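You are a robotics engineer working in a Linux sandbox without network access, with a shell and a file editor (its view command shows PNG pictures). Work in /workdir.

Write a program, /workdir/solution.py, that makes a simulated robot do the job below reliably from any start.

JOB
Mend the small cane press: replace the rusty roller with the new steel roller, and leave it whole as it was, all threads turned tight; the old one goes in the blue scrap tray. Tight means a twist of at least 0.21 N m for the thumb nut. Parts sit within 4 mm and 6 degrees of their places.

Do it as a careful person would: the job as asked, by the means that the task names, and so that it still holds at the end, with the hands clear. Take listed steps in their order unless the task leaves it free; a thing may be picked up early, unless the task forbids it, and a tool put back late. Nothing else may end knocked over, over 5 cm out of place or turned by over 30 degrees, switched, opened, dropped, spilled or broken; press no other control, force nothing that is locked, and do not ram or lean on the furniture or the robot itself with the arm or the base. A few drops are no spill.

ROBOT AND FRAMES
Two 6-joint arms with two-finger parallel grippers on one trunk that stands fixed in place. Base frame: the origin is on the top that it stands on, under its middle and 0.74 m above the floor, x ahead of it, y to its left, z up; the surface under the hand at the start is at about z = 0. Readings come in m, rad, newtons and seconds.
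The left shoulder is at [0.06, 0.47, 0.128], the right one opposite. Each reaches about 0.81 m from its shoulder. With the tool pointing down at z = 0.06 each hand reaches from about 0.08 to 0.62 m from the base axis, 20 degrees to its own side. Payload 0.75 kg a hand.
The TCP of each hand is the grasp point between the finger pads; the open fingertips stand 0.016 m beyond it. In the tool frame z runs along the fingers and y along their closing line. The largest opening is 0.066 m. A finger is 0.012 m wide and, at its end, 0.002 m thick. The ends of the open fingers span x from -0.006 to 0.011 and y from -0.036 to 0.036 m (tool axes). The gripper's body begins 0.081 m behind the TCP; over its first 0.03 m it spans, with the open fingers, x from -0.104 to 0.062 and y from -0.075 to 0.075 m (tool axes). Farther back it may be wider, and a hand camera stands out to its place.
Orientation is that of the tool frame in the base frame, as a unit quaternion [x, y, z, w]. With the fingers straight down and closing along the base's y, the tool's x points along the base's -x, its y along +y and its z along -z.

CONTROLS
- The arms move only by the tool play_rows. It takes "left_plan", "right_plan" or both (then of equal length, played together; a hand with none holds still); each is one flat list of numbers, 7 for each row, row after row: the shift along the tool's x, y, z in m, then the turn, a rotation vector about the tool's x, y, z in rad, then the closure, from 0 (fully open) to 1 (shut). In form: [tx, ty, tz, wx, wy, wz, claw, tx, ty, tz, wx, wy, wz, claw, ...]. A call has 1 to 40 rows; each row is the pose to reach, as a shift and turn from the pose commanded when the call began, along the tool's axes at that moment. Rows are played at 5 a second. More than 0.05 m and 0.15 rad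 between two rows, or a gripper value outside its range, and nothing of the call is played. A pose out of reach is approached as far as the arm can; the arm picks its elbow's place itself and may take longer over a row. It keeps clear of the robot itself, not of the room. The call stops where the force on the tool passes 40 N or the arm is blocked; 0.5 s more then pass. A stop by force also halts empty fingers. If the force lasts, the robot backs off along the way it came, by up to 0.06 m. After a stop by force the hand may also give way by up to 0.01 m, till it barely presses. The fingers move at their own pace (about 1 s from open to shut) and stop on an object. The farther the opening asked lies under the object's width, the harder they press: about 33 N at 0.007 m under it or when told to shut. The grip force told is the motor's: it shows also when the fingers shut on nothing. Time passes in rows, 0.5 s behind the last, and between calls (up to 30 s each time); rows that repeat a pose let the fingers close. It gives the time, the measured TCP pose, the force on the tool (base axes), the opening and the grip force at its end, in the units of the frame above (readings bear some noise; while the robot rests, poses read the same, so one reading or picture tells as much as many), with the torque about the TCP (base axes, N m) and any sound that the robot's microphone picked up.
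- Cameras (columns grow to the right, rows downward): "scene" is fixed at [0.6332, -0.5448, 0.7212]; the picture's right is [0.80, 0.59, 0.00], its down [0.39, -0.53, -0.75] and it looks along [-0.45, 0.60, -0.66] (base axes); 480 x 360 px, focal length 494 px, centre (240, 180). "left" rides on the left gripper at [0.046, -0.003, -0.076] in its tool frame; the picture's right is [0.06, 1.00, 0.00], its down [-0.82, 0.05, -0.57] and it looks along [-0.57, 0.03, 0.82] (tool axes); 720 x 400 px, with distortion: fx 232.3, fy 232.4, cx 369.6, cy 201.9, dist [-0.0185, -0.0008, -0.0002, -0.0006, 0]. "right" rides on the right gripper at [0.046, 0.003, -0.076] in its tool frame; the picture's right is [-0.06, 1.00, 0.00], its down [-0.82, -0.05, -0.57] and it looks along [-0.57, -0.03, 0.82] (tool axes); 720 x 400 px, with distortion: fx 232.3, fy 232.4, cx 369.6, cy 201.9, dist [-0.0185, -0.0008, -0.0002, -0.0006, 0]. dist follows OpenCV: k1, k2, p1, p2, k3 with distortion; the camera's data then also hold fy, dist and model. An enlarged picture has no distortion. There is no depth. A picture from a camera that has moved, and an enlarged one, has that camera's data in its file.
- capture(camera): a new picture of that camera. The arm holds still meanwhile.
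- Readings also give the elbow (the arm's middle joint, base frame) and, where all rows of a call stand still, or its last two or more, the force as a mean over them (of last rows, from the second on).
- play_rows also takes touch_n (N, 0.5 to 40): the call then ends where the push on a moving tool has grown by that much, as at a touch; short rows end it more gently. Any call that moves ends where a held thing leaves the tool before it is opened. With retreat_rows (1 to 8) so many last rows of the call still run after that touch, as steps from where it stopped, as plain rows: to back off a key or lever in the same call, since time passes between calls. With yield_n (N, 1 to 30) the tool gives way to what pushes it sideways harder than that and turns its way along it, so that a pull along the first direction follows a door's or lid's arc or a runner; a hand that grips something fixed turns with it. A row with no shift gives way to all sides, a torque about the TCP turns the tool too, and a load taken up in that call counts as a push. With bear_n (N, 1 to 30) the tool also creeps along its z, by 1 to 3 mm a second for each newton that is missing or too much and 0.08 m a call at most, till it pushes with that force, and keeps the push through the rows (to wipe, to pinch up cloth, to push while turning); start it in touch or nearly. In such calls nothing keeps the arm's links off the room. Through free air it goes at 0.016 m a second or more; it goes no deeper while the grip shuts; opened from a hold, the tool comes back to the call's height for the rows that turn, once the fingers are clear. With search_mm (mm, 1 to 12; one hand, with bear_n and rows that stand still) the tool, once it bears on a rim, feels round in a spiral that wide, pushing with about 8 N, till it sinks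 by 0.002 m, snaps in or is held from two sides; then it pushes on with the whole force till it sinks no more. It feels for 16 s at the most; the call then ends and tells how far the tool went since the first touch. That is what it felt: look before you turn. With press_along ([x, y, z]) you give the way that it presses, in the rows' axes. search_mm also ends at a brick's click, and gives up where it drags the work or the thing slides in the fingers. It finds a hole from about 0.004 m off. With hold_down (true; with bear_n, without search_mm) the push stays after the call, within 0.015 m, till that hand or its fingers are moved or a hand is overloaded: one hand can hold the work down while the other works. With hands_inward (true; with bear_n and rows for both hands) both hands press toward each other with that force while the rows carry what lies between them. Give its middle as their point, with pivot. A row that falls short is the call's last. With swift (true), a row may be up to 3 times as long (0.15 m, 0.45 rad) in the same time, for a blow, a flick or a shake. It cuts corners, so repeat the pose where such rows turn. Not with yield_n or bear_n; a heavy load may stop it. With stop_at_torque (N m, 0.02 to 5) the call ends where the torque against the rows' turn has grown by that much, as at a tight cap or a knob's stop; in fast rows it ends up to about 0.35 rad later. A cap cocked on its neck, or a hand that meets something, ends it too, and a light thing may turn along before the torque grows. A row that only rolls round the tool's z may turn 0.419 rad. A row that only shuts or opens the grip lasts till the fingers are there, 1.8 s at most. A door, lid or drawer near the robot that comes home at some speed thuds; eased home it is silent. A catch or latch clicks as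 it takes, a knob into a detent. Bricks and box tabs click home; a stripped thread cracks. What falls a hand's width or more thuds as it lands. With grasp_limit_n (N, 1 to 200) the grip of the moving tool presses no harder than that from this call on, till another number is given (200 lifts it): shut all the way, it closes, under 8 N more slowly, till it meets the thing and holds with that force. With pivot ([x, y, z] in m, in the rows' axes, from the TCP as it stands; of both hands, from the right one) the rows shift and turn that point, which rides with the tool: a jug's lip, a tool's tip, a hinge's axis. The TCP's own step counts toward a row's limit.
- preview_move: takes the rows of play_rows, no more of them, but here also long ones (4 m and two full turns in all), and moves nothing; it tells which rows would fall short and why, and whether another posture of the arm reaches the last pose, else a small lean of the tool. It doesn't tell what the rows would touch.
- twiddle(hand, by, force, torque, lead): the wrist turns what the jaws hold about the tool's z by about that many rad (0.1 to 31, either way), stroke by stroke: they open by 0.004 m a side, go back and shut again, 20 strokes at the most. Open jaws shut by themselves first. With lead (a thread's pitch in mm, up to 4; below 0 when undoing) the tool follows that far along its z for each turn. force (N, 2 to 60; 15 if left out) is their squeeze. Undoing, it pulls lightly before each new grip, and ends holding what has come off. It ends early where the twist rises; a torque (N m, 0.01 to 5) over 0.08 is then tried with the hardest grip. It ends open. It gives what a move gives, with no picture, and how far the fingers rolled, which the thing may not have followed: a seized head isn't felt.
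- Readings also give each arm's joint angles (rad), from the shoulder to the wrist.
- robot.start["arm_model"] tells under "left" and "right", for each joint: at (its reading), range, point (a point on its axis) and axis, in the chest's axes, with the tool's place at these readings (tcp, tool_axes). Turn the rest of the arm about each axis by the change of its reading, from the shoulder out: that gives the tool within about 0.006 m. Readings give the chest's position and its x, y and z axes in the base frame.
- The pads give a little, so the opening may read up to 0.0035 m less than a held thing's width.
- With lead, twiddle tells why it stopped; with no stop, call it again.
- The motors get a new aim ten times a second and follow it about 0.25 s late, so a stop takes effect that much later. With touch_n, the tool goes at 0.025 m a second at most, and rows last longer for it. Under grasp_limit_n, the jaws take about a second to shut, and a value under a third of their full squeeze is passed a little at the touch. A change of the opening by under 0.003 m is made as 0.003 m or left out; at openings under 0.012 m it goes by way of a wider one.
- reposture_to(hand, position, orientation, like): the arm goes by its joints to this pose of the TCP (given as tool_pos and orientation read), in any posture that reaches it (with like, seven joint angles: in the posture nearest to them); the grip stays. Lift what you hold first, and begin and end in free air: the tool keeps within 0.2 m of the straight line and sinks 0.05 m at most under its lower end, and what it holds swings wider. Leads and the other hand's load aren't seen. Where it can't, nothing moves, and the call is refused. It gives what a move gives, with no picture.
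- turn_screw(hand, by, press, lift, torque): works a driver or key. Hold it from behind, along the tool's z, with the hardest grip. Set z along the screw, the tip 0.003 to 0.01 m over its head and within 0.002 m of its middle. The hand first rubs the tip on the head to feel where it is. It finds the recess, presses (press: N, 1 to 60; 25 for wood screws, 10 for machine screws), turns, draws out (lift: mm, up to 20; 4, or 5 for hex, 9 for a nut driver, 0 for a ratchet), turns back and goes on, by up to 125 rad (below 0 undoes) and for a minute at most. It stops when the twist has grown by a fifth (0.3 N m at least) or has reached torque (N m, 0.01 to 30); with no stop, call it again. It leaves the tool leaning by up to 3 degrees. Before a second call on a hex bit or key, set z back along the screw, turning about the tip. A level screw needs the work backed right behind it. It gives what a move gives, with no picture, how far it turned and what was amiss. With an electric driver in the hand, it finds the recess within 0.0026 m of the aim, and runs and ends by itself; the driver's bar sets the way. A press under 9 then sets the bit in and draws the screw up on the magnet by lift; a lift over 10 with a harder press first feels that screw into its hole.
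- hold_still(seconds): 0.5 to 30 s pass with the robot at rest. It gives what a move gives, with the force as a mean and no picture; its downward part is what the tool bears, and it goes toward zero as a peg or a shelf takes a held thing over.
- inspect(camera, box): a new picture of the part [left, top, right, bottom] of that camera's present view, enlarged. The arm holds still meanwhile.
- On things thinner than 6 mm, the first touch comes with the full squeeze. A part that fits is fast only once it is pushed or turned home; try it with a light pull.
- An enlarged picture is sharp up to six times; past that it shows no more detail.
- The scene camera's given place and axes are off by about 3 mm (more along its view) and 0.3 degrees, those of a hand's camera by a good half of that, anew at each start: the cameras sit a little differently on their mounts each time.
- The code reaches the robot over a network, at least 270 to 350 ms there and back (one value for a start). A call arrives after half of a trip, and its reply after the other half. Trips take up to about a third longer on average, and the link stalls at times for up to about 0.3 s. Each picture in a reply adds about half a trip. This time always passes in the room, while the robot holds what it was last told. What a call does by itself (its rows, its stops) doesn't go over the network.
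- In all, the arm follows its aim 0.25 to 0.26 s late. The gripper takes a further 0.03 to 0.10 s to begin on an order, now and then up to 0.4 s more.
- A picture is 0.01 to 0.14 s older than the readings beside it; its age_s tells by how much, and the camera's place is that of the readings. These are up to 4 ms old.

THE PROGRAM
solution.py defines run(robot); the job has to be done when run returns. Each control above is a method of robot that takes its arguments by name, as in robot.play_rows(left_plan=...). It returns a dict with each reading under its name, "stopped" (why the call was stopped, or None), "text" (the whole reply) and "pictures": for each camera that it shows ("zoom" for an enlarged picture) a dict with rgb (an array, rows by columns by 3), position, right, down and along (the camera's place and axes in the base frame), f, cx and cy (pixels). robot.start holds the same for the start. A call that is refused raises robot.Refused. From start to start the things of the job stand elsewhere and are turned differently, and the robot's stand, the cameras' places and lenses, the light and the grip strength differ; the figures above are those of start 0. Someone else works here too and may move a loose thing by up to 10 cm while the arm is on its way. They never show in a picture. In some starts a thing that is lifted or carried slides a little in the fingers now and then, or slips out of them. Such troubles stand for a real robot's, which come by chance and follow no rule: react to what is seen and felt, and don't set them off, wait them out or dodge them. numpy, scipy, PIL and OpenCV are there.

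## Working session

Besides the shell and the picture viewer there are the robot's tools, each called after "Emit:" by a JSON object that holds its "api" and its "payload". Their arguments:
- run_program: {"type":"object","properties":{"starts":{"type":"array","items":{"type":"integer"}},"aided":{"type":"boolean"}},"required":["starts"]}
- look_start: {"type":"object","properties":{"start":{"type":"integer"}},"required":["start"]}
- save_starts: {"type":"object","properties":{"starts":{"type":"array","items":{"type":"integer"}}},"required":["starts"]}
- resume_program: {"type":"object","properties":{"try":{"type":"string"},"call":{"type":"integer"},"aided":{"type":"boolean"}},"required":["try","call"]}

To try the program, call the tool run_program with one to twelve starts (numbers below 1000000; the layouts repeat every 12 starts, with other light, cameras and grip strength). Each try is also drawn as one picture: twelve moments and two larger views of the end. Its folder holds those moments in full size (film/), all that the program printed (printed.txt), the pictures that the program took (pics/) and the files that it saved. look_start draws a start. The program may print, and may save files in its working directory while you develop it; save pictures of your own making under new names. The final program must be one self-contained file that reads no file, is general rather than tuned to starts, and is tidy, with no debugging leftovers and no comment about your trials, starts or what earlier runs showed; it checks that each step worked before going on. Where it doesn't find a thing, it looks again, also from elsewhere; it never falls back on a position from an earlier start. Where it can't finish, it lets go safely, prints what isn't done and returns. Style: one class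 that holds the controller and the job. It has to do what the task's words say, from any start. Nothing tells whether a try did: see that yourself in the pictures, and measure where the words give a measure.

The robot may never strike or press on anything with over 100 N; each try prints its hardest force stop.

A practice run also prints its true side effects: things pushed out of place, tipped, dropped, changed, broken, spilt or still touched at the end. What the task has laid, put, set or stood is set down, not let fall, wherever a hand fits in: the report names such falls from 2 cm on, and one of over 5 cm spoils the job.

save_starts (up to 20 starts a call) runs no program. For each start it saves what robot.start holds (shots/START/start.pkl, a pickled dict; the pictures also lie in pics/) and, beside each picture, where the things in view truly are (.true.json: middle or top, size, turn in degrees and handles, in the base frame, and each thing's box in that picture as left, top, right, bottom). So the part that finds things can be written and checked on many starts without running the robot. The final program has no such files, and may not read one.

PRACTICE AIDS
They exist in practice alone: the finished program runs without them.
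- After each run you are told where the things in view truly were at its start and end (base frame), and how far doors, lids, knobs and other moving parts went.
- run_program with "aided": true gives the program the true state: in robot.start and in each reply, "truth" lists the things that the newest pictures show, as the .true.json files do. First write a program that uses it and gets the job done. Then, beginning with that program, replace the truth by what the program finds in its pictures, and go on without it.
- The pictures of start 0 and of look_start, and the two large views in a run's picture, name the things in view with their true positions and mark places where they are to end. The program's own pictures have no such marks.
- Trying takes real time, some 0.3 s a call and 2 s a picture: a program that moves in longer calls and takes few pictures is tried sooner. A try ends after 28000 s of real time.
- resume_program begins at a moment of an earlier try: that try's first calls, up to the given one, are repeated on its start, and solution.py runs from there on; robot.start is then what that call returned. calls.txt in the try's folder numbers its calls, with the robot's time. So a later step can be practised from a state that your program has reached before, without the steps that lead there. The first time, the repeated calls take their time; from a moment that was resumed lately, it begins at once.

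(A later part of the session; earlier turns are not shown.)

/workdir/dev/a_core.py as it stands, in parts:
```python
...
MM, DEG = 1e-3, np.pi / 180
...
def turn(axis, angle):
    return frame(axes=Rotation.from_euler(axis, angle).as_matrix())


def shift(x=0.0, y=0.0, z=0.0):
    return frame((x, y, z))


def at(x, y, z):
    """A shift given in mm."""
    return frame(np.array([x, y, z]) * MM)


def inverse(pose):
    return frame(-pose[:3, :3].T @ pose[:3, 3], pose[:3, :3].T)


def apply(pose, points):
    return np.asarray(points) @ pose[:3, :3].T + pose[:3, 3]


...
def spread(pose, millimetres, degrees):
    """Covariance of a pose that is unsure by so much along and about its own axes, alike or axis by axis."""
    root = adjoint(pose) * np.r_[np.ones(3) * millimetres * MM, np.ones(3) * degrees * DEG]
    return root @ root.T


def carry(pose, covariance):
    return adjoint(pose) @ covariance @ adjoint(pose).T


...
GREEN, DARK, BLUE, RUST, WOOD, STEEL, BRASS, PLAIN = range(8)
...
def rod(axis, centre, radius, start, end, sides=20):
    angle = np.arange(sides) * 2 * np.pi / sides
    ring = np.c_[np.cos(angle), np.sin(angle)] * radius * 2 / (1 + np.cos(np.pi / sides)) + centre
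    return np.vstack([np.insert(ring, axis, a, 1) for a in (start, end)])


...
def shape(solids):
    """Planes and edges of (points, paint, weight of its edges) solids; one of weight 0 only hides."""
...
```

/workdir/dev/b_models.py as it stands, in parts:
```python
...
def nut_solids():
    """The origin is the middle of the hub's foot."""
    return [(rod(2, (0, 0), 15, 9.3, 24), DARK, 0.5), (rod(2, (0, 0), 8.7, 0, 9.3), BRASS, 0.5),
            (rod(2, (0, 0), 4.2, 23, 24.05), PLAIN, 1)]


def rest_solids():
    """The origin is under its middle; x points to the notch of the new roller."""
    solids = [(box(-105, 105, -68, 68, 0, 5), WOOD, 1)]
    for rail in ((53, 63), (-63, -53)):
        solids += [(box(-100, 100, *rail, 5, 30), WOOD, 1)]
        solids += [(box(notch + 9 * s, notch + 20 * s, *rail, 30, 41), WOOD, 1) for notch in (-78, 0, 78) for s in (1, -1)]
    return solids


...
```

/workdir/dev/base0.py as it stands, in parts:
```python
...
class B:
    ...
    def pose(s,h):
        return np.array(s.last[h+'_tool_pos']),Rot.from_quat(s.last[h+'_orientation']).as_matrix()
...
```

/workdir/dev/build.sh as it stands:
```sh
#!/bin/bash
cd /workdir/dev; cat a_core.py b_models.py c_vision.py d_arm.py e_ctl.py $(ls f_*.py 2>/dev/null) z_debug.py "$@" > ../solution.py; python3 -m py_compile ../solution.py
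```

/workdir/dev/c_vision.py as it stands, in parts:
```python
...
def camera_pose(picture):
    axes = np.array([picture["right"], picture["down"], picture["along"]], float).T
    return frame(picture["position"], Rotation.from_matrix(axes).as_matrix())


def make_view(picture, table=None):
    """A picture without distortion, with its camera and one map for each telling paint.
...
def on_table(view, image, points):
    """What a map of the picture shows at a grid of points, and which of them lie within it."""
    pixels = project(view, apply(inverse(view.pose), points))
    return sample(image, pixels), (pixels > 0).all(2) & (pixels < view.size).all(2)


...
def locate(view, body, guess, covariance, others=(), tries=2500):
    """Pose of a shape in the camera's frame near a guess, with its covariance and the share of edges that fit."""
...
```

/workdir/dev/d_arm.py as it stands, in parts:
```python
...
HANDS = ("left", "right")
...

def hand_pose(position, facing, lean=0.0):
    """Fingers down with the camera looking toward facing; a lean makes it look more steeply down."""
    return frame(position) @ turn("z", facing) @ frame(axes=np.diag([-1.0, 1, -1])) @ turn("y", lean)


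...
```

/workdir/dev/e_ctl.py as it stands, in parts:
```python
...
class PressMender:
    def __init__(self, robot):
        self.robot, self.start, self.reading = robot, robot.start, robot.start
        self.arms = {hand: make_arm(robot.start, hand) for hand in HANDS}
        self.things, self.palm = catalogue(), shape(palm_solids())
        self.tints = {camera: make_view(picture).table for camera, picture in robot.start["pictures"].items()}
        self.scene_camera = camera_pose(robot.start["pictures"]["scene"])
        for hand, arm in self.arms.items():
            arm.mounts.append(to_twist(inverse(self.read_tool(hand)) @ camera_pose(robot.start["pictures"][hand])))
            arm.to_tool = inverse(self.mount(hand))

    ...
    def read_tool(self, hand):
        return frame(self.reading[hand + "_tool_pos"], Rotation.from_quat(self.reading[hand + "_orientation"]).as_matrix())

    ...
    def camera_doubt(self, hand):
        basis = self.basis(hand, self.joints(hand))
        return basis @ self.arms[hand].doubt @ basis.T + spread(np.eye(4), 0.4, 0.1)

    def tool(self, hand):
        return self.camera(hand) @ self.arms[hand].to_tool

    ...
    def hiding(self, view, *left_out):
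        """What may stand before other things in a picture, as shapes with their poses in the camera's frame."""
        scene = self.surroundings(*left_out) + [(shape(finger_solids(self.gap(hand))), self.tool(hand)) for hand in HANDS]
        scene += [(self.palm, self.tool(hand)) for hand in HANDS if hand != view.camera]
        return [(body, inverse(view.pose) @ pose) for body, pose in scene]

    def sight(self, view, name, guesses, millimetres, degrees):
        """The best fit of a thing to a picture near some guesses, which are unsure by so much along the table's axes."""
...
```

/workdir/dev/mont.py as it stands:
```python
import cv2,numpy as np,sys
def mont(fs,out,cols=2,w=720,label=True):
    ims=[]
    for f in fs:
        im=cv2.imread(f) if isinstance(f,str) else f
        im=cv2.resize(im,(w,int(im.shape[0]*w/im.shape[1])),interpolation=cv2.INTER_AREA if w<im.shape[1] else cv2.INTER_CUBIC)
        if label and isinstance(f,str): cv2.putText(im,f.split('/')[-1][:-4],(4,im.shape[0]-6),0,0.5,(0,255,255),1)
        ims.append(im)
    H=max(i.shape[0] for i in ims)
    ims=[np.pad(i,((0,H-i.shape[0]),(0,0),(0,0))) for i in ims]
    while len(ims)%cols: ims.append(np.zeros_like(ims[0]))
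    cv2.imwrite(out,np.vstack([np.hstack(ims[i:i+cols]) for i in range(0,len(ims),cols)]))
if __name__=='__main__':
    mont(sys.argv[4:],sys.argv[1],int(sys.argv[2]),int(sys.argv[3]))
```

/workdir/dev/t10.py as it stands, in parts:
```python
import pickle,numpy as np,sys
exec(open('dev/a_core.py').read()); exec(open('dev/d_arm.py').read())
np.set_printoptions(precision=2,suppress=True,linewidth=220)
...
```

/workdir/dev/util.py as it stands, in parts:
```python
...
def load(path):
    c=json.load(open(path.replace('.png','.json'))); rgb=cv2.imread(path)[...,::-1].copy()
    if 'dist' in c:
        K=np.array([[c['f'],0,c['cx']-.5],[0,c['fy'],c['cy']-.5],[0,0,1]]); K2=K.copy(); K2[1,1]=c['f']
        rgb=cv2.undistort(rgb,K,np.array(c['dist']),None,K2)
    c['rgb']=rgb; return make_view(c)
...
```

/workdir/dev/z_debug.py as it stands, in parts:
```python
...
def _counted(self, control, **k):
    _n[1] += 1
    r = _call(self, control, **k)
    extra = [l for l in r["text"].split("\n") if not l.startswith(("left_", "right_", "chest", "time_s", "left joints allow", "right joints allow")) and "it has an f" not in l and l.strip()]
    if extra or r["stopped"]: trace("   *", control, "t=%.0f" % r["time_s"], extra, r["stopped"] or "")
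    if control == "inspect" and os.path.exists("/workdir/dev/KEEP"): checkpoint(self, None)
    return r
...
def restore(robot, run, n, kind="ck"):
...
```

```bash
cd /workdir/runs; cut -c1-250 011_start0/trace.txt | tail -22; cut -c1-250 011_start1/trace.txt | tail -52
```

```text
[105] roll right -2.84 -> 2.83 gap 46.0 0.1 at [ 24.1 -60.2 178.2] [2.8, 7.8, 1.2] [-0.23, 0.06, 0.03]
[106] play right 1 to [ 23.9 -58.  180.5] miss [-0.3  0.4 -0.2] [0.1 0.1 1. ] q [-2. -1.  1.  1. -1. 16.] F [-4.2, -9.5, -3.0] gap 46.0
[107] roll right 2.87 -> -2.83 gap 28.9 32.9 at [ 24.2 -58.4 181.6] [-2.2, -5.8, 4.0] [-0.06, -0.31, -0.05]
[108] play right 1 to [ 24.2 -58.4 188.6] miss [ 0.2 -0.1  6.9] [-0.1 -0.6 -0.5] q [-0.  9. 10.  1. -9. -9.] F [-4.9, -11.2, -11.8] gap 28.9
[109] play right 1 to [ 24.2 -58.4 181.6] miss [ 0.  -0.1 -0. ] [ 0.  -0.3 -0.7] q [ -0.   3.  -5.   1.   6. -13.] F [5.8, 11.7, 4.4] gap 28.9
[110] roll right -2.85 -> 2.84 gap 46.0 0.0 at [ 23.6 -57.3 180. ] [4.3, 9.2, 1.5] [0.02, 0.06, -0.06]
[111] roll right 2.84 -> -2.83 gap 29.3 33.3 at [ 24.  -57.8 181. ] [7.8, 14.5, 3.3] [-0.24, 0.01, -0.02]
[112] play right 1 to [ 24.  -57.8 188. ] miss [-0.3 -0.2  0.9] [ 0.   0.  -0.2] q [ 1. -1.  4. -0. -3. -3.] F [0.3, 1.9, -5.6] gap 29.3
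[113] play right 5 to [ 23.7 -57.9 222.1] miss [-0.5 -0.1  1.4] [ 0.1 -0.  -0.1] q [-1. -2.  8.  3. -6. -2.] F [-5.4, -12.6, -6.8] gap 29.3
[114] held front nut fit 0.47 len 485 change [ 0.5  0.  -4.4] [ 0.4 -0.6  0.1] now [ 0.5  0.  -4.4] [ 0.4 -0.6  0.1] at [ 23.7 -57.4 200. ] [([0.243, -0.059, 0.209], -146.0, 0), ([0.336, 0.126, 0.012], 74.0, 0)]
[115] roll right -2.84 -> -0.01 gap 29.3 32.9 at [ 23.7 -57.4 221.3] [-3.7, -9.3, -3.4] [0.08, 0.04, 0.01]
[116] play right 1 to [ 23.7 -57.4 235. ] miss [-0.4 -0.2 -2. ] [ 0.2 -0.3  0.6] q [ 1. -1. -5. -3.  1. 12.] F [-5.2, -13.5, -7.9] gap 29.3
[117] play right 5 to [  95.1 -164.4  235. ] miss [ 0.9 -2.   0.5] [-0.3  0.1  0.6] q [-8. -0.  2.  5.  0.  3.] F [8.4, 10.8, 4.9] gap 29.3
[118] play right 2 to [ 115.1 -129.8  235. ] miss [-0.1  1.8 -0.2] [ 0.1 -0.1  0. ] q [ 5. -2.  2. -2. -2.  5.] F [-8.4, -10.7, -7.1] gap 29.3
[119] play right 11 to [ 115.1 -129.8   32.5] miss [-1.3  1.2 -1.3] [-0.2 -0.2 -0.4] q [ 2. -0. -5.  4.  3. -7.] F [0.7, 2.2, 3.0] gap 29.3
[120] held front nut fit 0.46 len 472 change [ 0.2  0.  -0.3] [-0.1 -0.2  0.1] now [ 0.7  0.1 -4.8] [ 0.3 -0.8  0.1] at [ 114.1 -128.    13.5] [([0.335, -0.126, 0.022], 42.0, 1), ([0.336, 0.126, 0.012], 74.0, 0)]
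[121] [([0.335, -0.126, 0.021], 42.0, 1), ([0.336, 0.126, 0.012], 74.0, 0)] [ 114.1 -128.    13.5]
[122] play right 2 to [ 115.2 -129.6   26.7] miss [ 0.7  0.6 -0.9] [-0.4 -0.   0. ] q [-2. -3.  2.  7.  2. -5.] F [0.4, 2.4, 4.2] gap 29.3
[123] play right 2 to [ 115.2 -129.6   20.7] miss [ 0.5  0.7 -3.6] [-0.2 -0.   0.4] q [-0. -8. -1.  5.  9.  4.] F [1.8, 1.9, 16.3] gap 29.3
[124] play right 2 to [ 115.2 -129.6   17.3] miss [ 0.3  0.7 -7. ] [-0.  -0.2  0.2] q [  1. -14.  -3.   1.  14.   5.] F [1.7, 1.1, 18.8] gap 29.3
[124] ended 4.0359428919696345
[125] [([0.335, -0.127, 0.012], 41.0, 0), ([0.336, 0.126, 0.012], 74.0, 0)] [ 114.1 -130.     4. ]
[118] held front nut not found 0.44192061873076305
[119] play right 2 to [ 114.9 -130.    32.1] miss [-0.4  0.1  1.3] [-0.  -0.2 -0.3] q [-0.  2.  2.  1. -8. -6.] F [2.2, 1.7, 3.8] gap 29.2
[120] [([0.285, -0.178, 0.014], 41.0, 0), ([0.284, 0.074, 0.012], 68.0, 0)] [ 114.7 -129.9    4.7]
[121] play right 2 to [ 114.9 -130.    23.8] miss [-1.2 -0.3 -4.7] [-0.  -0.5 -0. ] q [ -2. -11.  -4.   2.   6.  -3.] F [-0.5, 0.1, 18.4] gap 29.2
[122] play right 2 to [ 114.9 -130.    21.4] miss [-1.4 -0.3 -6.9] [-0.  -0.5  0.1] q [ -1. -15.  -7.   2.  14.  -0.] F [-1.3, -3.4, 20.8] gap 29.2
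[122] ended 2.2914620904789866
[123] [([0.286, -0.178, 0.012], 40.0, 0), ([0.284, 0.074, 0.012], 68.0, 0)] [ 115.6 -129.3    2.3]
[126] play right 10 to [ 115.8 -128.8  148.6] miss [1.3 0.1 3.2] [-0.1  0.3  0.5] q [-0.  2.  9.  1. -6.  7.] F [-0.4, 0.4, -6.7] gap 46.2
[127] sight right front nut fit 0.49 paint 0.98 len 299 at [ 286.14 -178.91    0.84] yaw 0.0 off [1.2 2.5 0.8] [ 0.  -0.   0.2] [([0.286, -0.177, 0.012], 40.0, 0), ([0.284, 0.074, 0.012], 68.0, 0)]
[127] checkpoint front nut t=292 cpu 26
[129] play right 6 to [ 115.7 -129.9  235. ] miss [ 0.9 -0.9 -0. ] [-0.   0.5  0. ] q [-2.  3. -4. -1.  9. -2.] F [-1.0, 0.5, -6.9] gap 35.1
[130] play right 5 to [ -0.2 -40.  235. ] miss [0.9 1.1 0.3] [0.4 0.2 0.1] q [ 6. -2.  4. -8.  1.  8.] F [-2.6, -11.2, -6.3] gap 35.1
[131] press right fit 0.80 len 1235 surprise at tool [-0.1  0.1  0.3] [-0.1 -0.1  0. ]
[132] play right 2 to [  0.  -0. 215.] miss [ 2.4 -2.4  0.5] [ 0.2  0.1 -0.2] q [-5. -6. 10. -3. -3. -9.] F [-3.2, -12.6, -4.9] gap 35.1
[133] play right 1 to [  0.  -0. 215.] miss [-1.3 -1.1  0. ] [ 0.1  0.  -0.2] q [-1.  6. -8. -2.  2. -4.] F [-2.4, -13.6, -6.0] gap 35.1
[134] press right fit 0.83 len 977 surprise at tool [0.2 0.  0.1] [0.  0.  0.1]
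[135] play right 1 to [  0.   0. 206.] miss [-1.9 -0.9 -0.5] [0.  0.1 0.2] q [ -1.   9. -14.  -1.   7.   3.] F [5.5, 15.5, 5.1] gap 35.1
[136] play right 1 to [ -0.  -0. 206.] miss [-1.4 -0.1  2.1] [-0.1  0.2 -0.2] q [ 0.  7. -4.  0. -0. -2.] F [4.5, 14.8, 4.5] gap 35.1
[137] play right 6 to [ -0.  -0. 170.] miss [-1.1  0.2 -0.1] [-0.1 -0.3 -0.1] q [-0.  0. -0.  3. -5. -2.] F [3.5, 12.2, 4.7] gap 35.1
[139] play right 5 to [ -0.1   0.9 200.1] miss [1.2 0.8 3.5] [0.  0.6 0.2] q [ 3.  3.  7. -3.  0.  6.] F [-1.4, -3.0, -9.3] gap 15.5
[140] play right 4 to [ -0.1   0.9 235. ] miss [-0.6 -1.6  3.9] [-0.3  0.2 -0. ] q [-5.  6.  5.  5. -6. -5.] F [-4.7, -15.5, -10.7] gap 15.5
[141] held bridge fit 0.87 len 735 change [ 0.4 -0.1 -0.3] [-0.1 -0.1 -0. ] now [ 1.2 -0.  -0.2] [ 0.1  0.1 -0. ] at [  1.6   0.3 211.3] [([0.171, -0.05, 0.211], 90.0, 0)]
[142] play right 5 to [119.9 -39.2 235. ] miss [-0.6 -0.2  2.6] [-0.8  0.3 -0. ] q [-4. 11. -7.  9.  8. -3.] F [-10.0, -13.2, -10.2] gap 15.5
[143] play right 2 to [120.    0.8 235. ] miss [-0.8  1.3 -0. ] [-0.3  0.   0.1] q [ 1.  3. -5.  4.  4.  4.] F [-9.1, -16.8, -11.8] gap 15.5
[144] play right 9 to [120.    0.8  57.1] miss [-3.7  1.2 -2.8] [-0.1 -0.3 -0.3] q [  4.   3. -16.   5.   9.  -3.] F [2.0, 2.3, 2.7] gap 15.5
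[145] held bridge fit 0.87 len 729 change [-0.3  0.  -0.2] [-0.1  0.1 -0.1] now [ 0.9  0.  -0.4] [ 0.   0.2 -0.1] at [118.8   3.7  40.2] [([0.288, -0.046, 0.04], 90.0, 0)]
[146] play right 1 to [120.    0.5  50.9] miss [-0.2  1.5 -0.1] [-0.3  0.1  0.2] q [ 1.  0. -1.  5.  5.  3.] F [0.8, 2.4, 2.2] gap 15.5
[147] [([0.288, -0.05, 0.031], 90.0, 0)] [118.3  -0.3  31.5]
[148] play right 2 to [120.    0.5  44. ] miss [-0.1  0.9 -1.7] [-0.2 -0.3  0.3] q [-0. -5.  2.  5.  0.  3.] F [-0.2, 3.9, 9.2] gap 15.5
[149] play right 2 to [120.    0.5  39.9] miss [-1.   0.5 -5.9] [ 0.1 -0.6  0.1] q [  1. -12.   0.   3.   2.   2.] F [0.2, 3.1, 16.3] gap 15.5
[149] ended 0.9059026000727971
[150] [([0.289, -0.049, 0.026], 90.0, 0)] [119.5   0.7  26.2]
[153] play right 10 to [119.3   1.9 165. ] miss [2.1 1.8 3.5] [-0.1 -0.1  0.1] q [  0.  -9.  27.   3. -17.   1.] F [-0.9, -0.4, -5.9] gap 31.5
[154] sight right bridge fit 0.91 paint 1.00 len 953 at [289.43 -50.86  26.2 ] yaw -0.5 off [-1.   0.6  0.9] [-0.1 -0.1 -0.3] [([0.289, -0.049, 0.026], 90.0, 0)]
[154] checkpoint bridge t=334 cpu 28
[156] play right 5 to [118.2  -0.4 235. ] miss [ 1.4  0.4 -3.5] [ 0.1 -0.   0.4] q [ 0. -6. -3. -2.  7.  6.] F [-8.2, -14.9, -8.9] gap 63.4
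[157] play right 5 to [ -0.1 -37.  235. ] miss [-0.7 -0.8 -2.4] [ 0.5 -0.5 -0.2] q [ 1. -4. -2. -6. -4. -2.] F [6.1, 13.8, 6.1] gap 63.4
[158] press right fit 0.77 len 2148 surprise at tool [0.2 0.  0.5] [-0.  -0.2  0. ]
[159] play right 2 to [  0.   3. 200.] miss [ 2.2 -1.9  3.7] [-0.1  0.4  0.2] q [-6. -1. 13.  1. -5. -3.] F [-3.3, -13.3, -4.4] gap 63.4
[160] play right 2 to [  0.   3. 169.] miss [-2.5  1.1 -2.3] [ 0.  -0.3 -0.1] q [  4.   3. -13.   1.   4.   1.] F [1.6, 2.9, 5.7] gap 63.4
[161] press right fit 0.66 len 1994 surprise at tool [ 0.  -0.   0.1] [ 0. -0. -0.]
[162] play right 2 to [  0.   3. 160.] miss [-0.   0.6 -1. ] [-0.   0.1  0.1] q [ 1.  1. -4.  0.  6.  3.] F [0.1, 2.5, 5.3] gap 63.4
[163] play right 7 to [  0.   3. 124.] miss [ 0.5 -0.7 -0. ] [-0.  0. -0.] q [-2. -0.  1.  0.  1. -3.] F [0.3, 2.4, 5.5] gap 63.4
[165] play right 5 to [  0.5   2.3 153.5] miss [ 1.   0.5 12.2] [-0.4  1.2  0.1] q [  0.  18.  15.   1. -11.   2.] F [0.2, 2.6, -14.0] gap 43.5
[166] play right 10 to [  0.5   2.3 235. ] miss [-1.1 -1.6  8.3] [-0.4  1.4  0.2] q [-3. 22. -4.  0.  7.  1.] F [-3.2, -10.5, -13.0] gap 43.5
[167] held top roller fit 0.78 len 789 change [ 1.3  0.  -0.5] [-0.  -0.3 -0. ] now [ 0.6  0.1 -0.9] [ 0.1 -0.4 -0. ] at [  2.3  -0.1 219.6] [([0.172, -0.046, 0.219], 90.0, 1)]
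[167] checkpoint top held t=357 cpu 29
[168] play right 10 to [ -34.1 -280.   235. ] miss [ 0.9  1.5 -2.3] [-0.2 -0.9  0.2] q [  6. -13.  -1.   3.  -2.  10.] F [2.9, 8.9, 0.1] gap 43.5
[169] sight right rest fit 0.73 paint 0.92 len 632 at [ 153.65 -295.99   -1.87] yaw -28.1 off [-1.5  2.6 -1.9] [-0.1 -0.   0.2] [([0.155, -0.295, 0.021], 62.0, 0)]
[170] play right 2 to [ -15.  -241.9  235. ] miss [ 1.  -0.1  4.9] [-0.2  0.8 -0. ] q [-3.  5. 13.  3. -4. -3.] F [-3.0, -7.6, -10.6] gap 43.5
[171] play right 9 to [ -15.  -241.9   67.2] miss [-3.7  1.2 -3.6] [-0.2 -0.2 -0.2] q [  2.   3. -16.   4.  10.  -4.] F [0.4, 0.2, 0.4] gap 43.5
[172] sight right rest fit 0.35 paint 0.82 len 896 at [ 155.08 -295.24    1.68] yaw -27.8 off [0.9 1.3 3.6] [ 0.5 -0.2  0.3] [([0.155, -0.295, 0.021], 62.0, 0)]
```

```bash
cd /workdir/runs; python3 ../dev/mont.py /tmp/m.png 3 640 011_start0/s11[4]*.jpg 011_start0/s120*.jpg 011_start1/s052*.jpg 011_start1/s127*.jpg 011_start1/s141*.jpg 011_start1/s167*.jpg 011_start1/s169*.jpg 011_start1/s172*.jpg 011_start1/s008*.jpg
```

```text
(no output)
```

View /tmp/m.png

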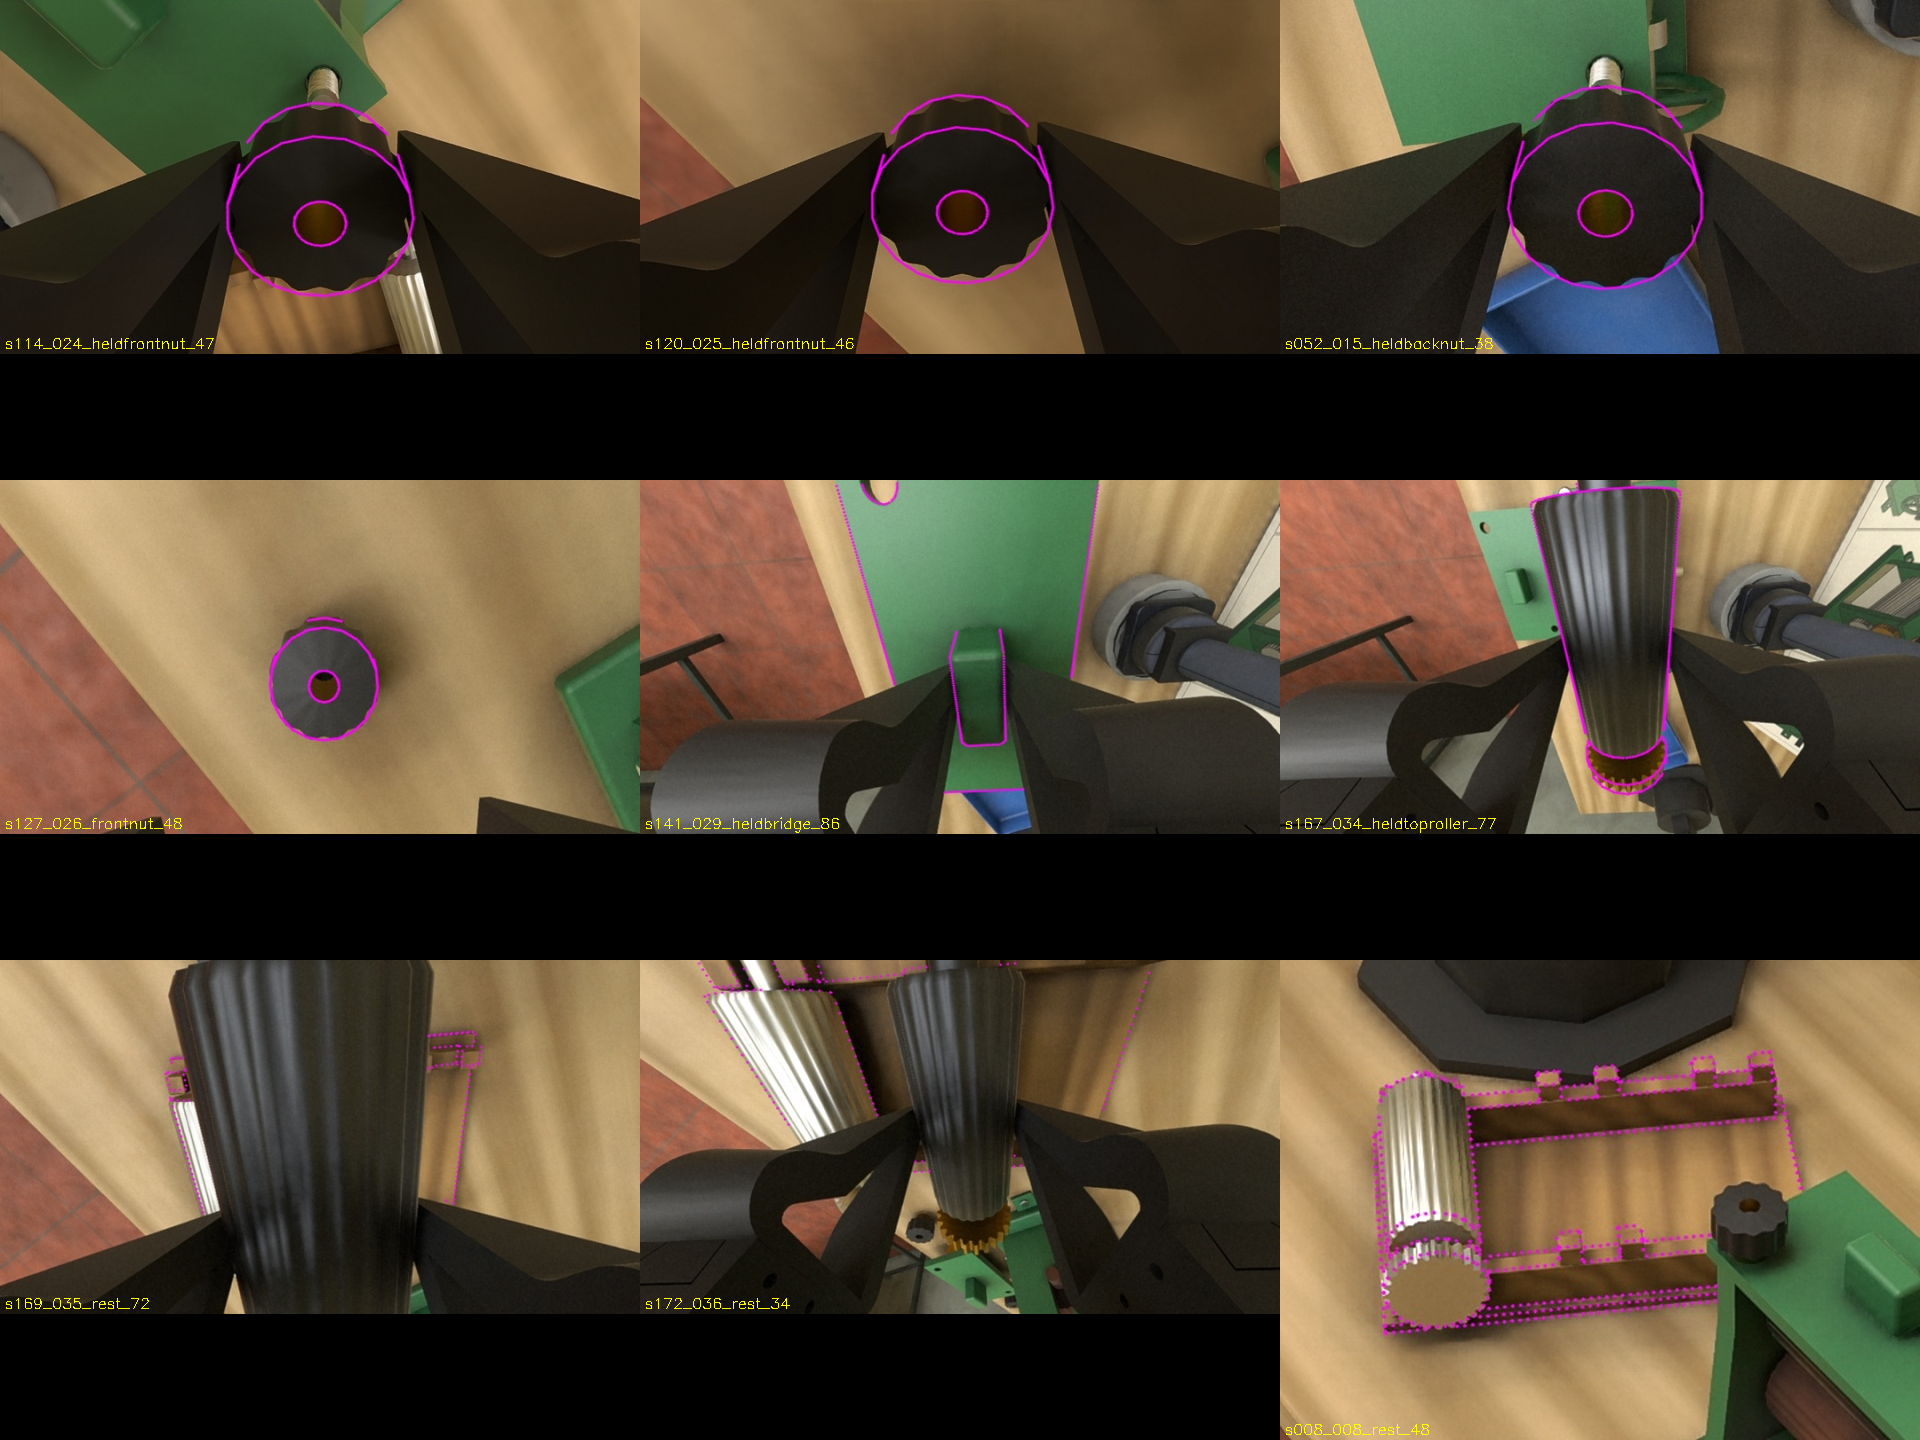

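```bash
cd /workdir/dev; ls ../runs/011_start1/pics | head -8; cat ../runs/011_start1/calls.txt | head -12; cat > off.py <<'E'
"""offline: state + picture of call n of a run"""
import sys, os, json, glob
sys.path.insert(0,'/workdir/dev')
from mont import mont
os.makedirs('/tmp/off',exist_ok=True); os.chdir('/tmp/off')
src=''.join(open('/workdir/dev/'+f).read() for f in ['a_core.py','b_models.py','c_vision.py','d_arm.py','e_ctl.py']+sorted(os.path.basename(p) for p in glob.glob('/workdir/dev/f_*.py'))+['z_debug.py'])
exec(compile(src,'sol','exec'))
def trace(*a): print(*a)
def calls(run): return sorted(int(os.path.basename(p)[2:-4]) for p in glob.glob(f'/workdir/runs/{run}/st*.pkl'))
def state(run,n):
    m=restore(None,run,n,'st'); k=calls(run).index(n)
    p=sorted(glob.glob(f'/workdir/runs/{run}/pics/*_zoom.png'),key=lambda s:int(os.path.basename(s).split('_')[0]))[k]
    c=json.load(open(p.replace('.png','.json'))); c['rgb']=cv2.imread(p)[...,::-1].copy()
    pos=np.array(c['position']); cams={h:m.read_tool(h)[:3,3] for h in HANDS}; cams['scene']=np.array(m.start['pictures']['scene']['position'])
    camera=min(cams,key=lambda h:np.linalg.norm(cams[h]-pos))
    v=make_view(c,m.tints[camera]); v.camera=camera
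    if camera in HANDS:
        m.arms[camera].seen=v.pose; v.pose,v.doubt=m.camera(camera),m.camera_doubt(camera)
    else: v.pose,v.doubt=m.scene_camera@inverse(camera_pose(m.start['pictures']['scene']))@v.pose,spread(np.eye(4),2.5,.2)
    return m,v
def draw(v,outs,k=1,cols=((255,0,255),(0,255,255),(255,255,0),(255,0,0),(255,255,255)),gain=1):
    im=cv2.resize(np.clip(np.asarray(v.rgb)*float(gain),0,255).astype(np.uint8),None,fx=k,fy=k,interpolation=cv2.INTER_CUBIC)[...,::-1].copy()
    for j,o in enumerate(outs):
        if o is None: continue
        for u in o.pixels: cv2.circle(im,tuple(np.round(((u+.5)*k-.5)*16).astype(int)),int(10*k**.5),cols[j%len(cols)],-1,cv2.LINE_AA,4)
    return im
def ortho(v,pose,size,scale,gain=1):
    g=np.dstack(np.meshgrid(np.arange(-size,size,1/scale),np.arange(-size,size,1/scale),0.))*MM
    im,_=on_table(v,np.asarray(v.rgb),apply(pose,g)); return np.clip(im*float(gain),0,255).astype(np.uint8)[...,::-1].copy()
E
cat > t15.py <<'E'
from off import *
ims=[]
for run,n,h,dz in (('011_start0',114,'right',0),('011_start0',120,'right',0),('011_start1',113,'right',0),('011_start1',52,'left',0)):
    m,v=state(run,n); T=m.tool(h)
    im=ortho(v,T@shift(z=.001),20,14,2.5)
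    for r in (4,14,15,16): cv2.circle(im,(280,280),r*14,(0,255,255),1)
    ims.append(im)
m,v=state('011_start1',127); im=ortho(v,shift(.28614,-.17891,.0248),20,14,2)
for r in (4,14,15,16): cv2.circle(im,(280,280),r*14,(0,255,255),1)
ims.append(im)
m,v=state('011_start0',121); ims.append(draw(v,[],1,gain=1.5))
mont(ims,'/tmp/m.png',3,560)
E
cat mont.py; python3 t15.py
```

```text
000_left.json
000_left.png
000_right.json
000_right.png
000_scene.json
000_scene.png
002_zoom.json
002_zoom.png
1 4.1 s play_rows
2 4.5 s inspect
3 9.2 s play_rows
4 9.8 s inspect
5 10.6 s inspect
6 16.1 s inspect
7 20.2 s inspect
8 25.2 s inspect
9 30.6 s play_rows
10 31.1 s inspect
11 34.2 s play_rows
12 34.6 s inspect
import cv2,numpy as np,sys
def mont(fs,out,cols=2,w=720,label=True):
    ims=[]
    for f in fs:
        im=cv2.imread(f) if isinstance(f,str) else f
        im=cv2.resize(im,(w,int(im.shape[0]*w/im.shape[1])),interpolation=cv2.INTER_AREA if w<im.shape[1] else cv2.INTER_CUBIC)
        if label and isinstance(f,str): cv2.putText(im,f.split('/')[-1][:-4],(4,im.shape[0]-6),0,0.5,(0,255,255),1)
        ims.append(im)
    H=max(i.shape[0] for i in ims)
    ims=[np.pad(i,((0,H-i.shape[0]),(0,0),(0,0))) for i in ims]
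    while len(ims)%cols: ims.append(np.zeros_like(ims[0]))
    cv2.imwrite(out,np.vstack([np.hstack(ims[i:i+cols]) for i in range(0,len(ims),cols)]))
if __name__=='__main__':
    mont(sys.argv[4:],sys.argv[1],int(sys.argv[2]),int(sys.argv[3]))
```

View /tmp/m.png

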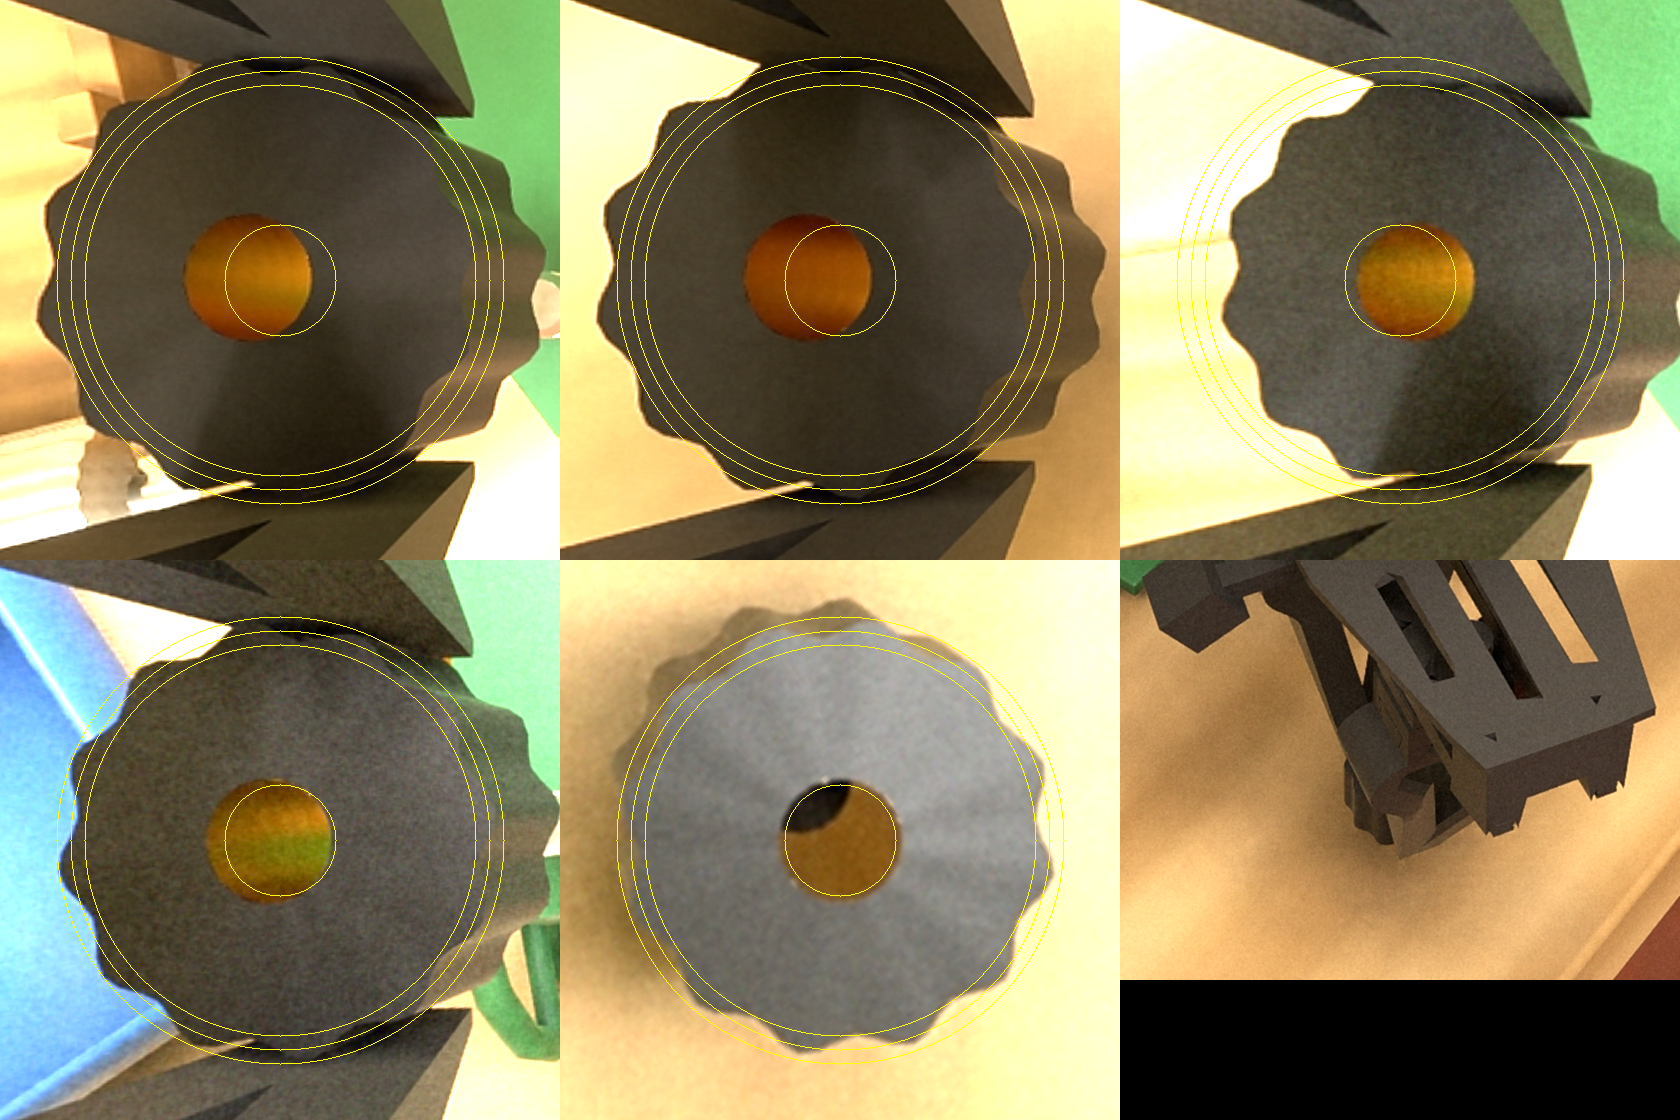

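```bash
cd /workdir/dev; cat > t16.py <<'E'
from off import *
def nut_s(R,cut,hole,foot):
    out=[]
    for first in (0,30):
        ring=[(r*np.cos(a),r*np.sin(a)) for k in range(6) for r,a in ((cut,(first+60*k-2.2)*DEG),(cut,(first+60*k+2.2)*DEG))]
        out.append((np.array([(x,y,z) for x,y in ring for z in (foot,24)]),DARK,.7))
    return out+[(rod(2,(0,0),8.7,0,foot),BRASS,.5),(rod(2,(0,0),hole,23,24.05),PLAIN,1)]
cases=[('011_start0',114,'right',197),('011_start0',120,'right',10),('011_start1',113,'right',198),('011_start1',118,'right',None),('011_start1',57,'left',16),('011_start1',52,'left',None)]
S=[(state(r,n),h,z) for r,n,h,z in cases]
for cut,hole,foot in ((15.3,4.4,9.3),(15.4,4.5,9.3),(15.5,4.5,9.3),(15.4,4.5,8),(15.4,4.5,10),(15.4,4.4,10),(15.3,4.5,10)):
    body=shape(nut_s(0,cut,hole,foot)); row=[]; ims=[]
    for (m,v),h,z in S:
        name=[n for n in m.things if m.things[n].base==h][0]; tt=m.arms[h].to_tool
        f=locate(v,body,tt@turn('x',np.pi)@at(0,0,-25),spread(tt,(2.5,.7,3),(1.5,3,9)),m.hiding(v,name))
        P=v.pose@f.pose; row+=[f.fit,(P[2,3]/MM-z) if z else 0]; ims.append(draw(v,[f.edges],gain=2))
    print(cut,hole,foot,np.array(row))
mont(ims,'/tmp/m.png',3,640)
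E
python3 t16.py
```

```text
15.3 4.4 9.3 [0.69 0.71 0.71 0.9  0.71 0.41 0.73 0.   0.72 0.73 0.65 0.  ]
15.4 4.5 9.3 [ 0.65  0.24  0.69  0.44  0.66 -0.1   0.71  0.    0.64  0.25  0.63  0.  ]
15.5 4.5 9.3 [ 0.66 -0.13  0.7   0.06  0.69 -0.54  0.72  0.    0.7  -0.18  0.63  0.  ]
15.4 4.5 8 [ 0.63 -0.71  0.62 -0.52  0.6  -1.05  0.62  0.    0.65 -0.82  0.6   0.  ]
15.4 4.5 10 [0.63 0.83 0.65 0.96 0.67 0.43 0.7  0.   0.62 0.73 0.61 0.  ]
15.4 4.4 10 [0.71 0.88 0.7  0.98 0.71 0.53 0.73 0.   0.72 0.8  0.67 0.  ]
15.3 4.5 10 [0.64 1.22 0.63 1.35 0.65 0.87 0.66 0.   0.63 1.17 0.59 0.  ]
```

View /tmp/m.png

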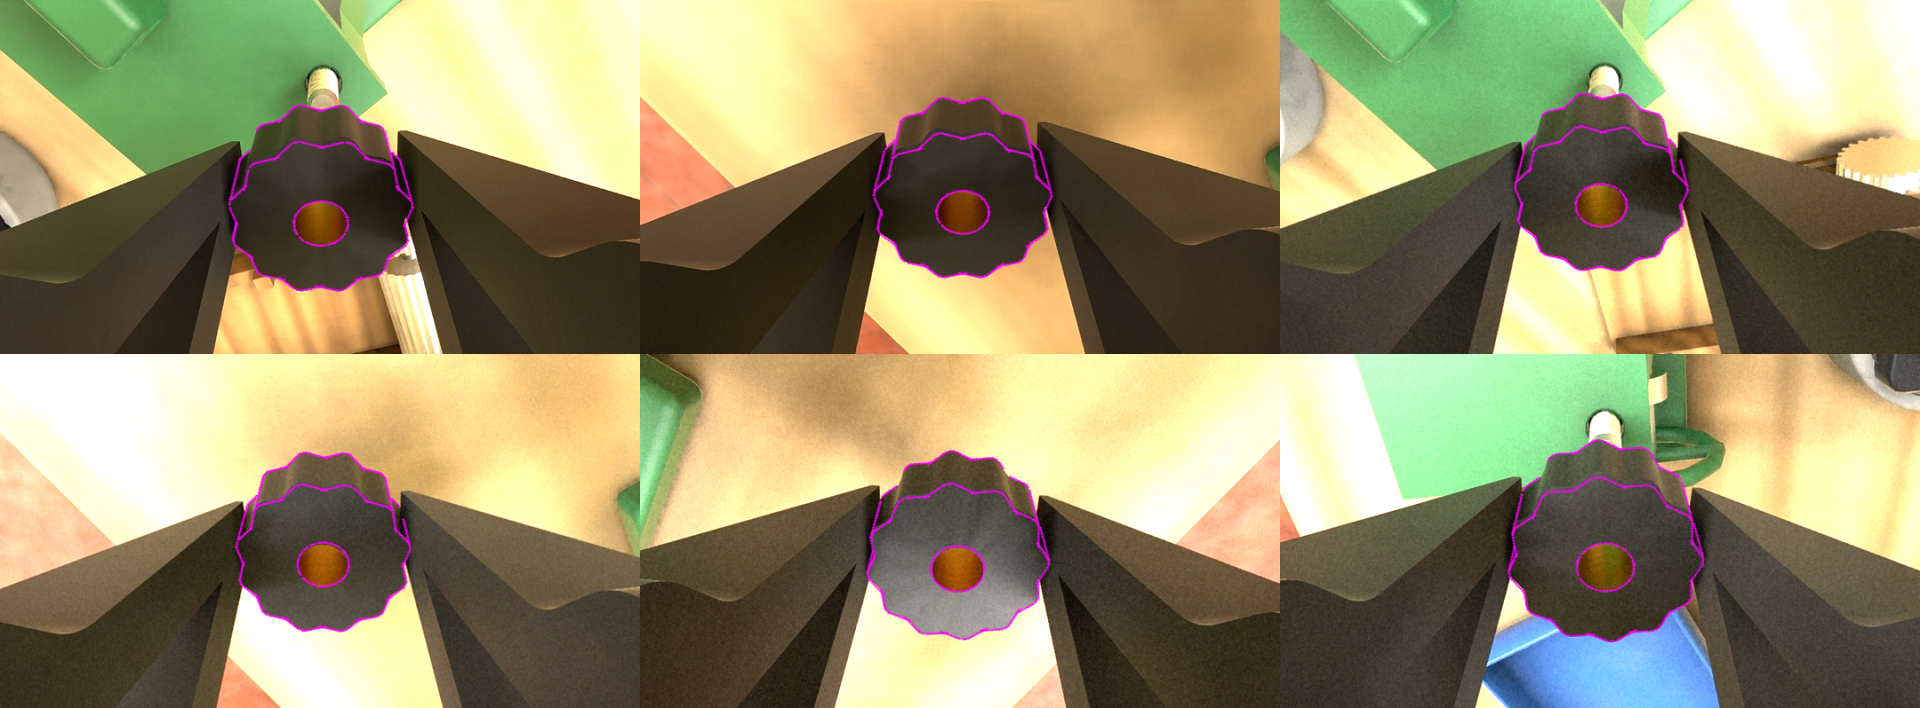

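```bash
cd /workdir/dev; python3 - <<'E'
s=open('b_models.py').read()
a=s.index('    return [(rod(2, (0, 0), 15, 9.3, 24)'); b=s.index('def rest_solids')
s=s[:a]+'''    lobes = [np.array([(15.5 * np.cos(a), 15.5 * np.sin(a), z) for lobe in range(first, 360, 60)
                       for a in (lobe + np.array([-2.2, 2.2])) * DEG for z in (9.6, 24)]) for first in (0, 30)]
    return [(six, DARK, 0.7) for six in lobes] + [(rod(2, (0, 0), 8.7, 0, 9.6), BRASS, 0.5), (rod(2, (0, 0), 4.4, 23, 24.05), PLAIN, 1)]


'''+s[b:]
open('b_models.py','w').write(s)
E
cat > t17.py <<'E'
from off import *
ims=[]
for run,n,P in (('011_start1',172,(155,-295,-28)),('011_start1',8,(155,-295,-28)),('011_start0',8,(100,-215,-24)),('011_start6',8,(244,-191,11))):
    m,v=state(run,n); T=at(P[0],P[1],0)@turn('z',P[2]*DEG)
    f=m.sight(v,'rest',[T],(2,2,1),(.2,.2,1))
    body=m.body('rest'); tc=inverse(v.pose)
    f=locate(v,body,tc@T,carry(tc,spread(T,(2,2,1),(.2,.2,1)))+v.doubt,m.hiding(v,'rest'))
    k=1000/v.size[0]
    ims.append(draw(v,[f.edges],k,gain=1.5))
mont(ims,'/tmp/m.png',2,1000)
E
python3 t17.py
```

```text
sight right rest fit 0.52 paint 0.81 len 835 at [ 156.23 -294.85    1.52] yaw -28.8 off [1.  0.7 1.5] [ 0.1 -0.1 -0.8] [([0.155, -0.295, 0.021], 62.0, 0)]
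sight scene rest fit 0.52 paint 0.94 len 1837 at [ 154.43 -297.78   -2.43] yaw -28.2 off [ 0.8 -2.7 -2.4] [ 0.6 -0.2 -0.2] [([0.155, -0.295, 0.021], 62.0, 0)]
sight scene rest fit 0.52 paint 0.89 len 2023 at [ 100.61 -216.18    2.06] yaw -23.6 off [ 1.  -0.8  2.1] [-0.2 -0.1  0.4] []
sight scene rest fit 0.61 paint 0.96 len 2412 at [ 245.31 -184.11    2.16] yaw 10.4 off [2.6 6.5 2.2] [ 0.4 -0.2 -0.6] [([0.244, -0.191, 0.021], 101.0, 0)]
```

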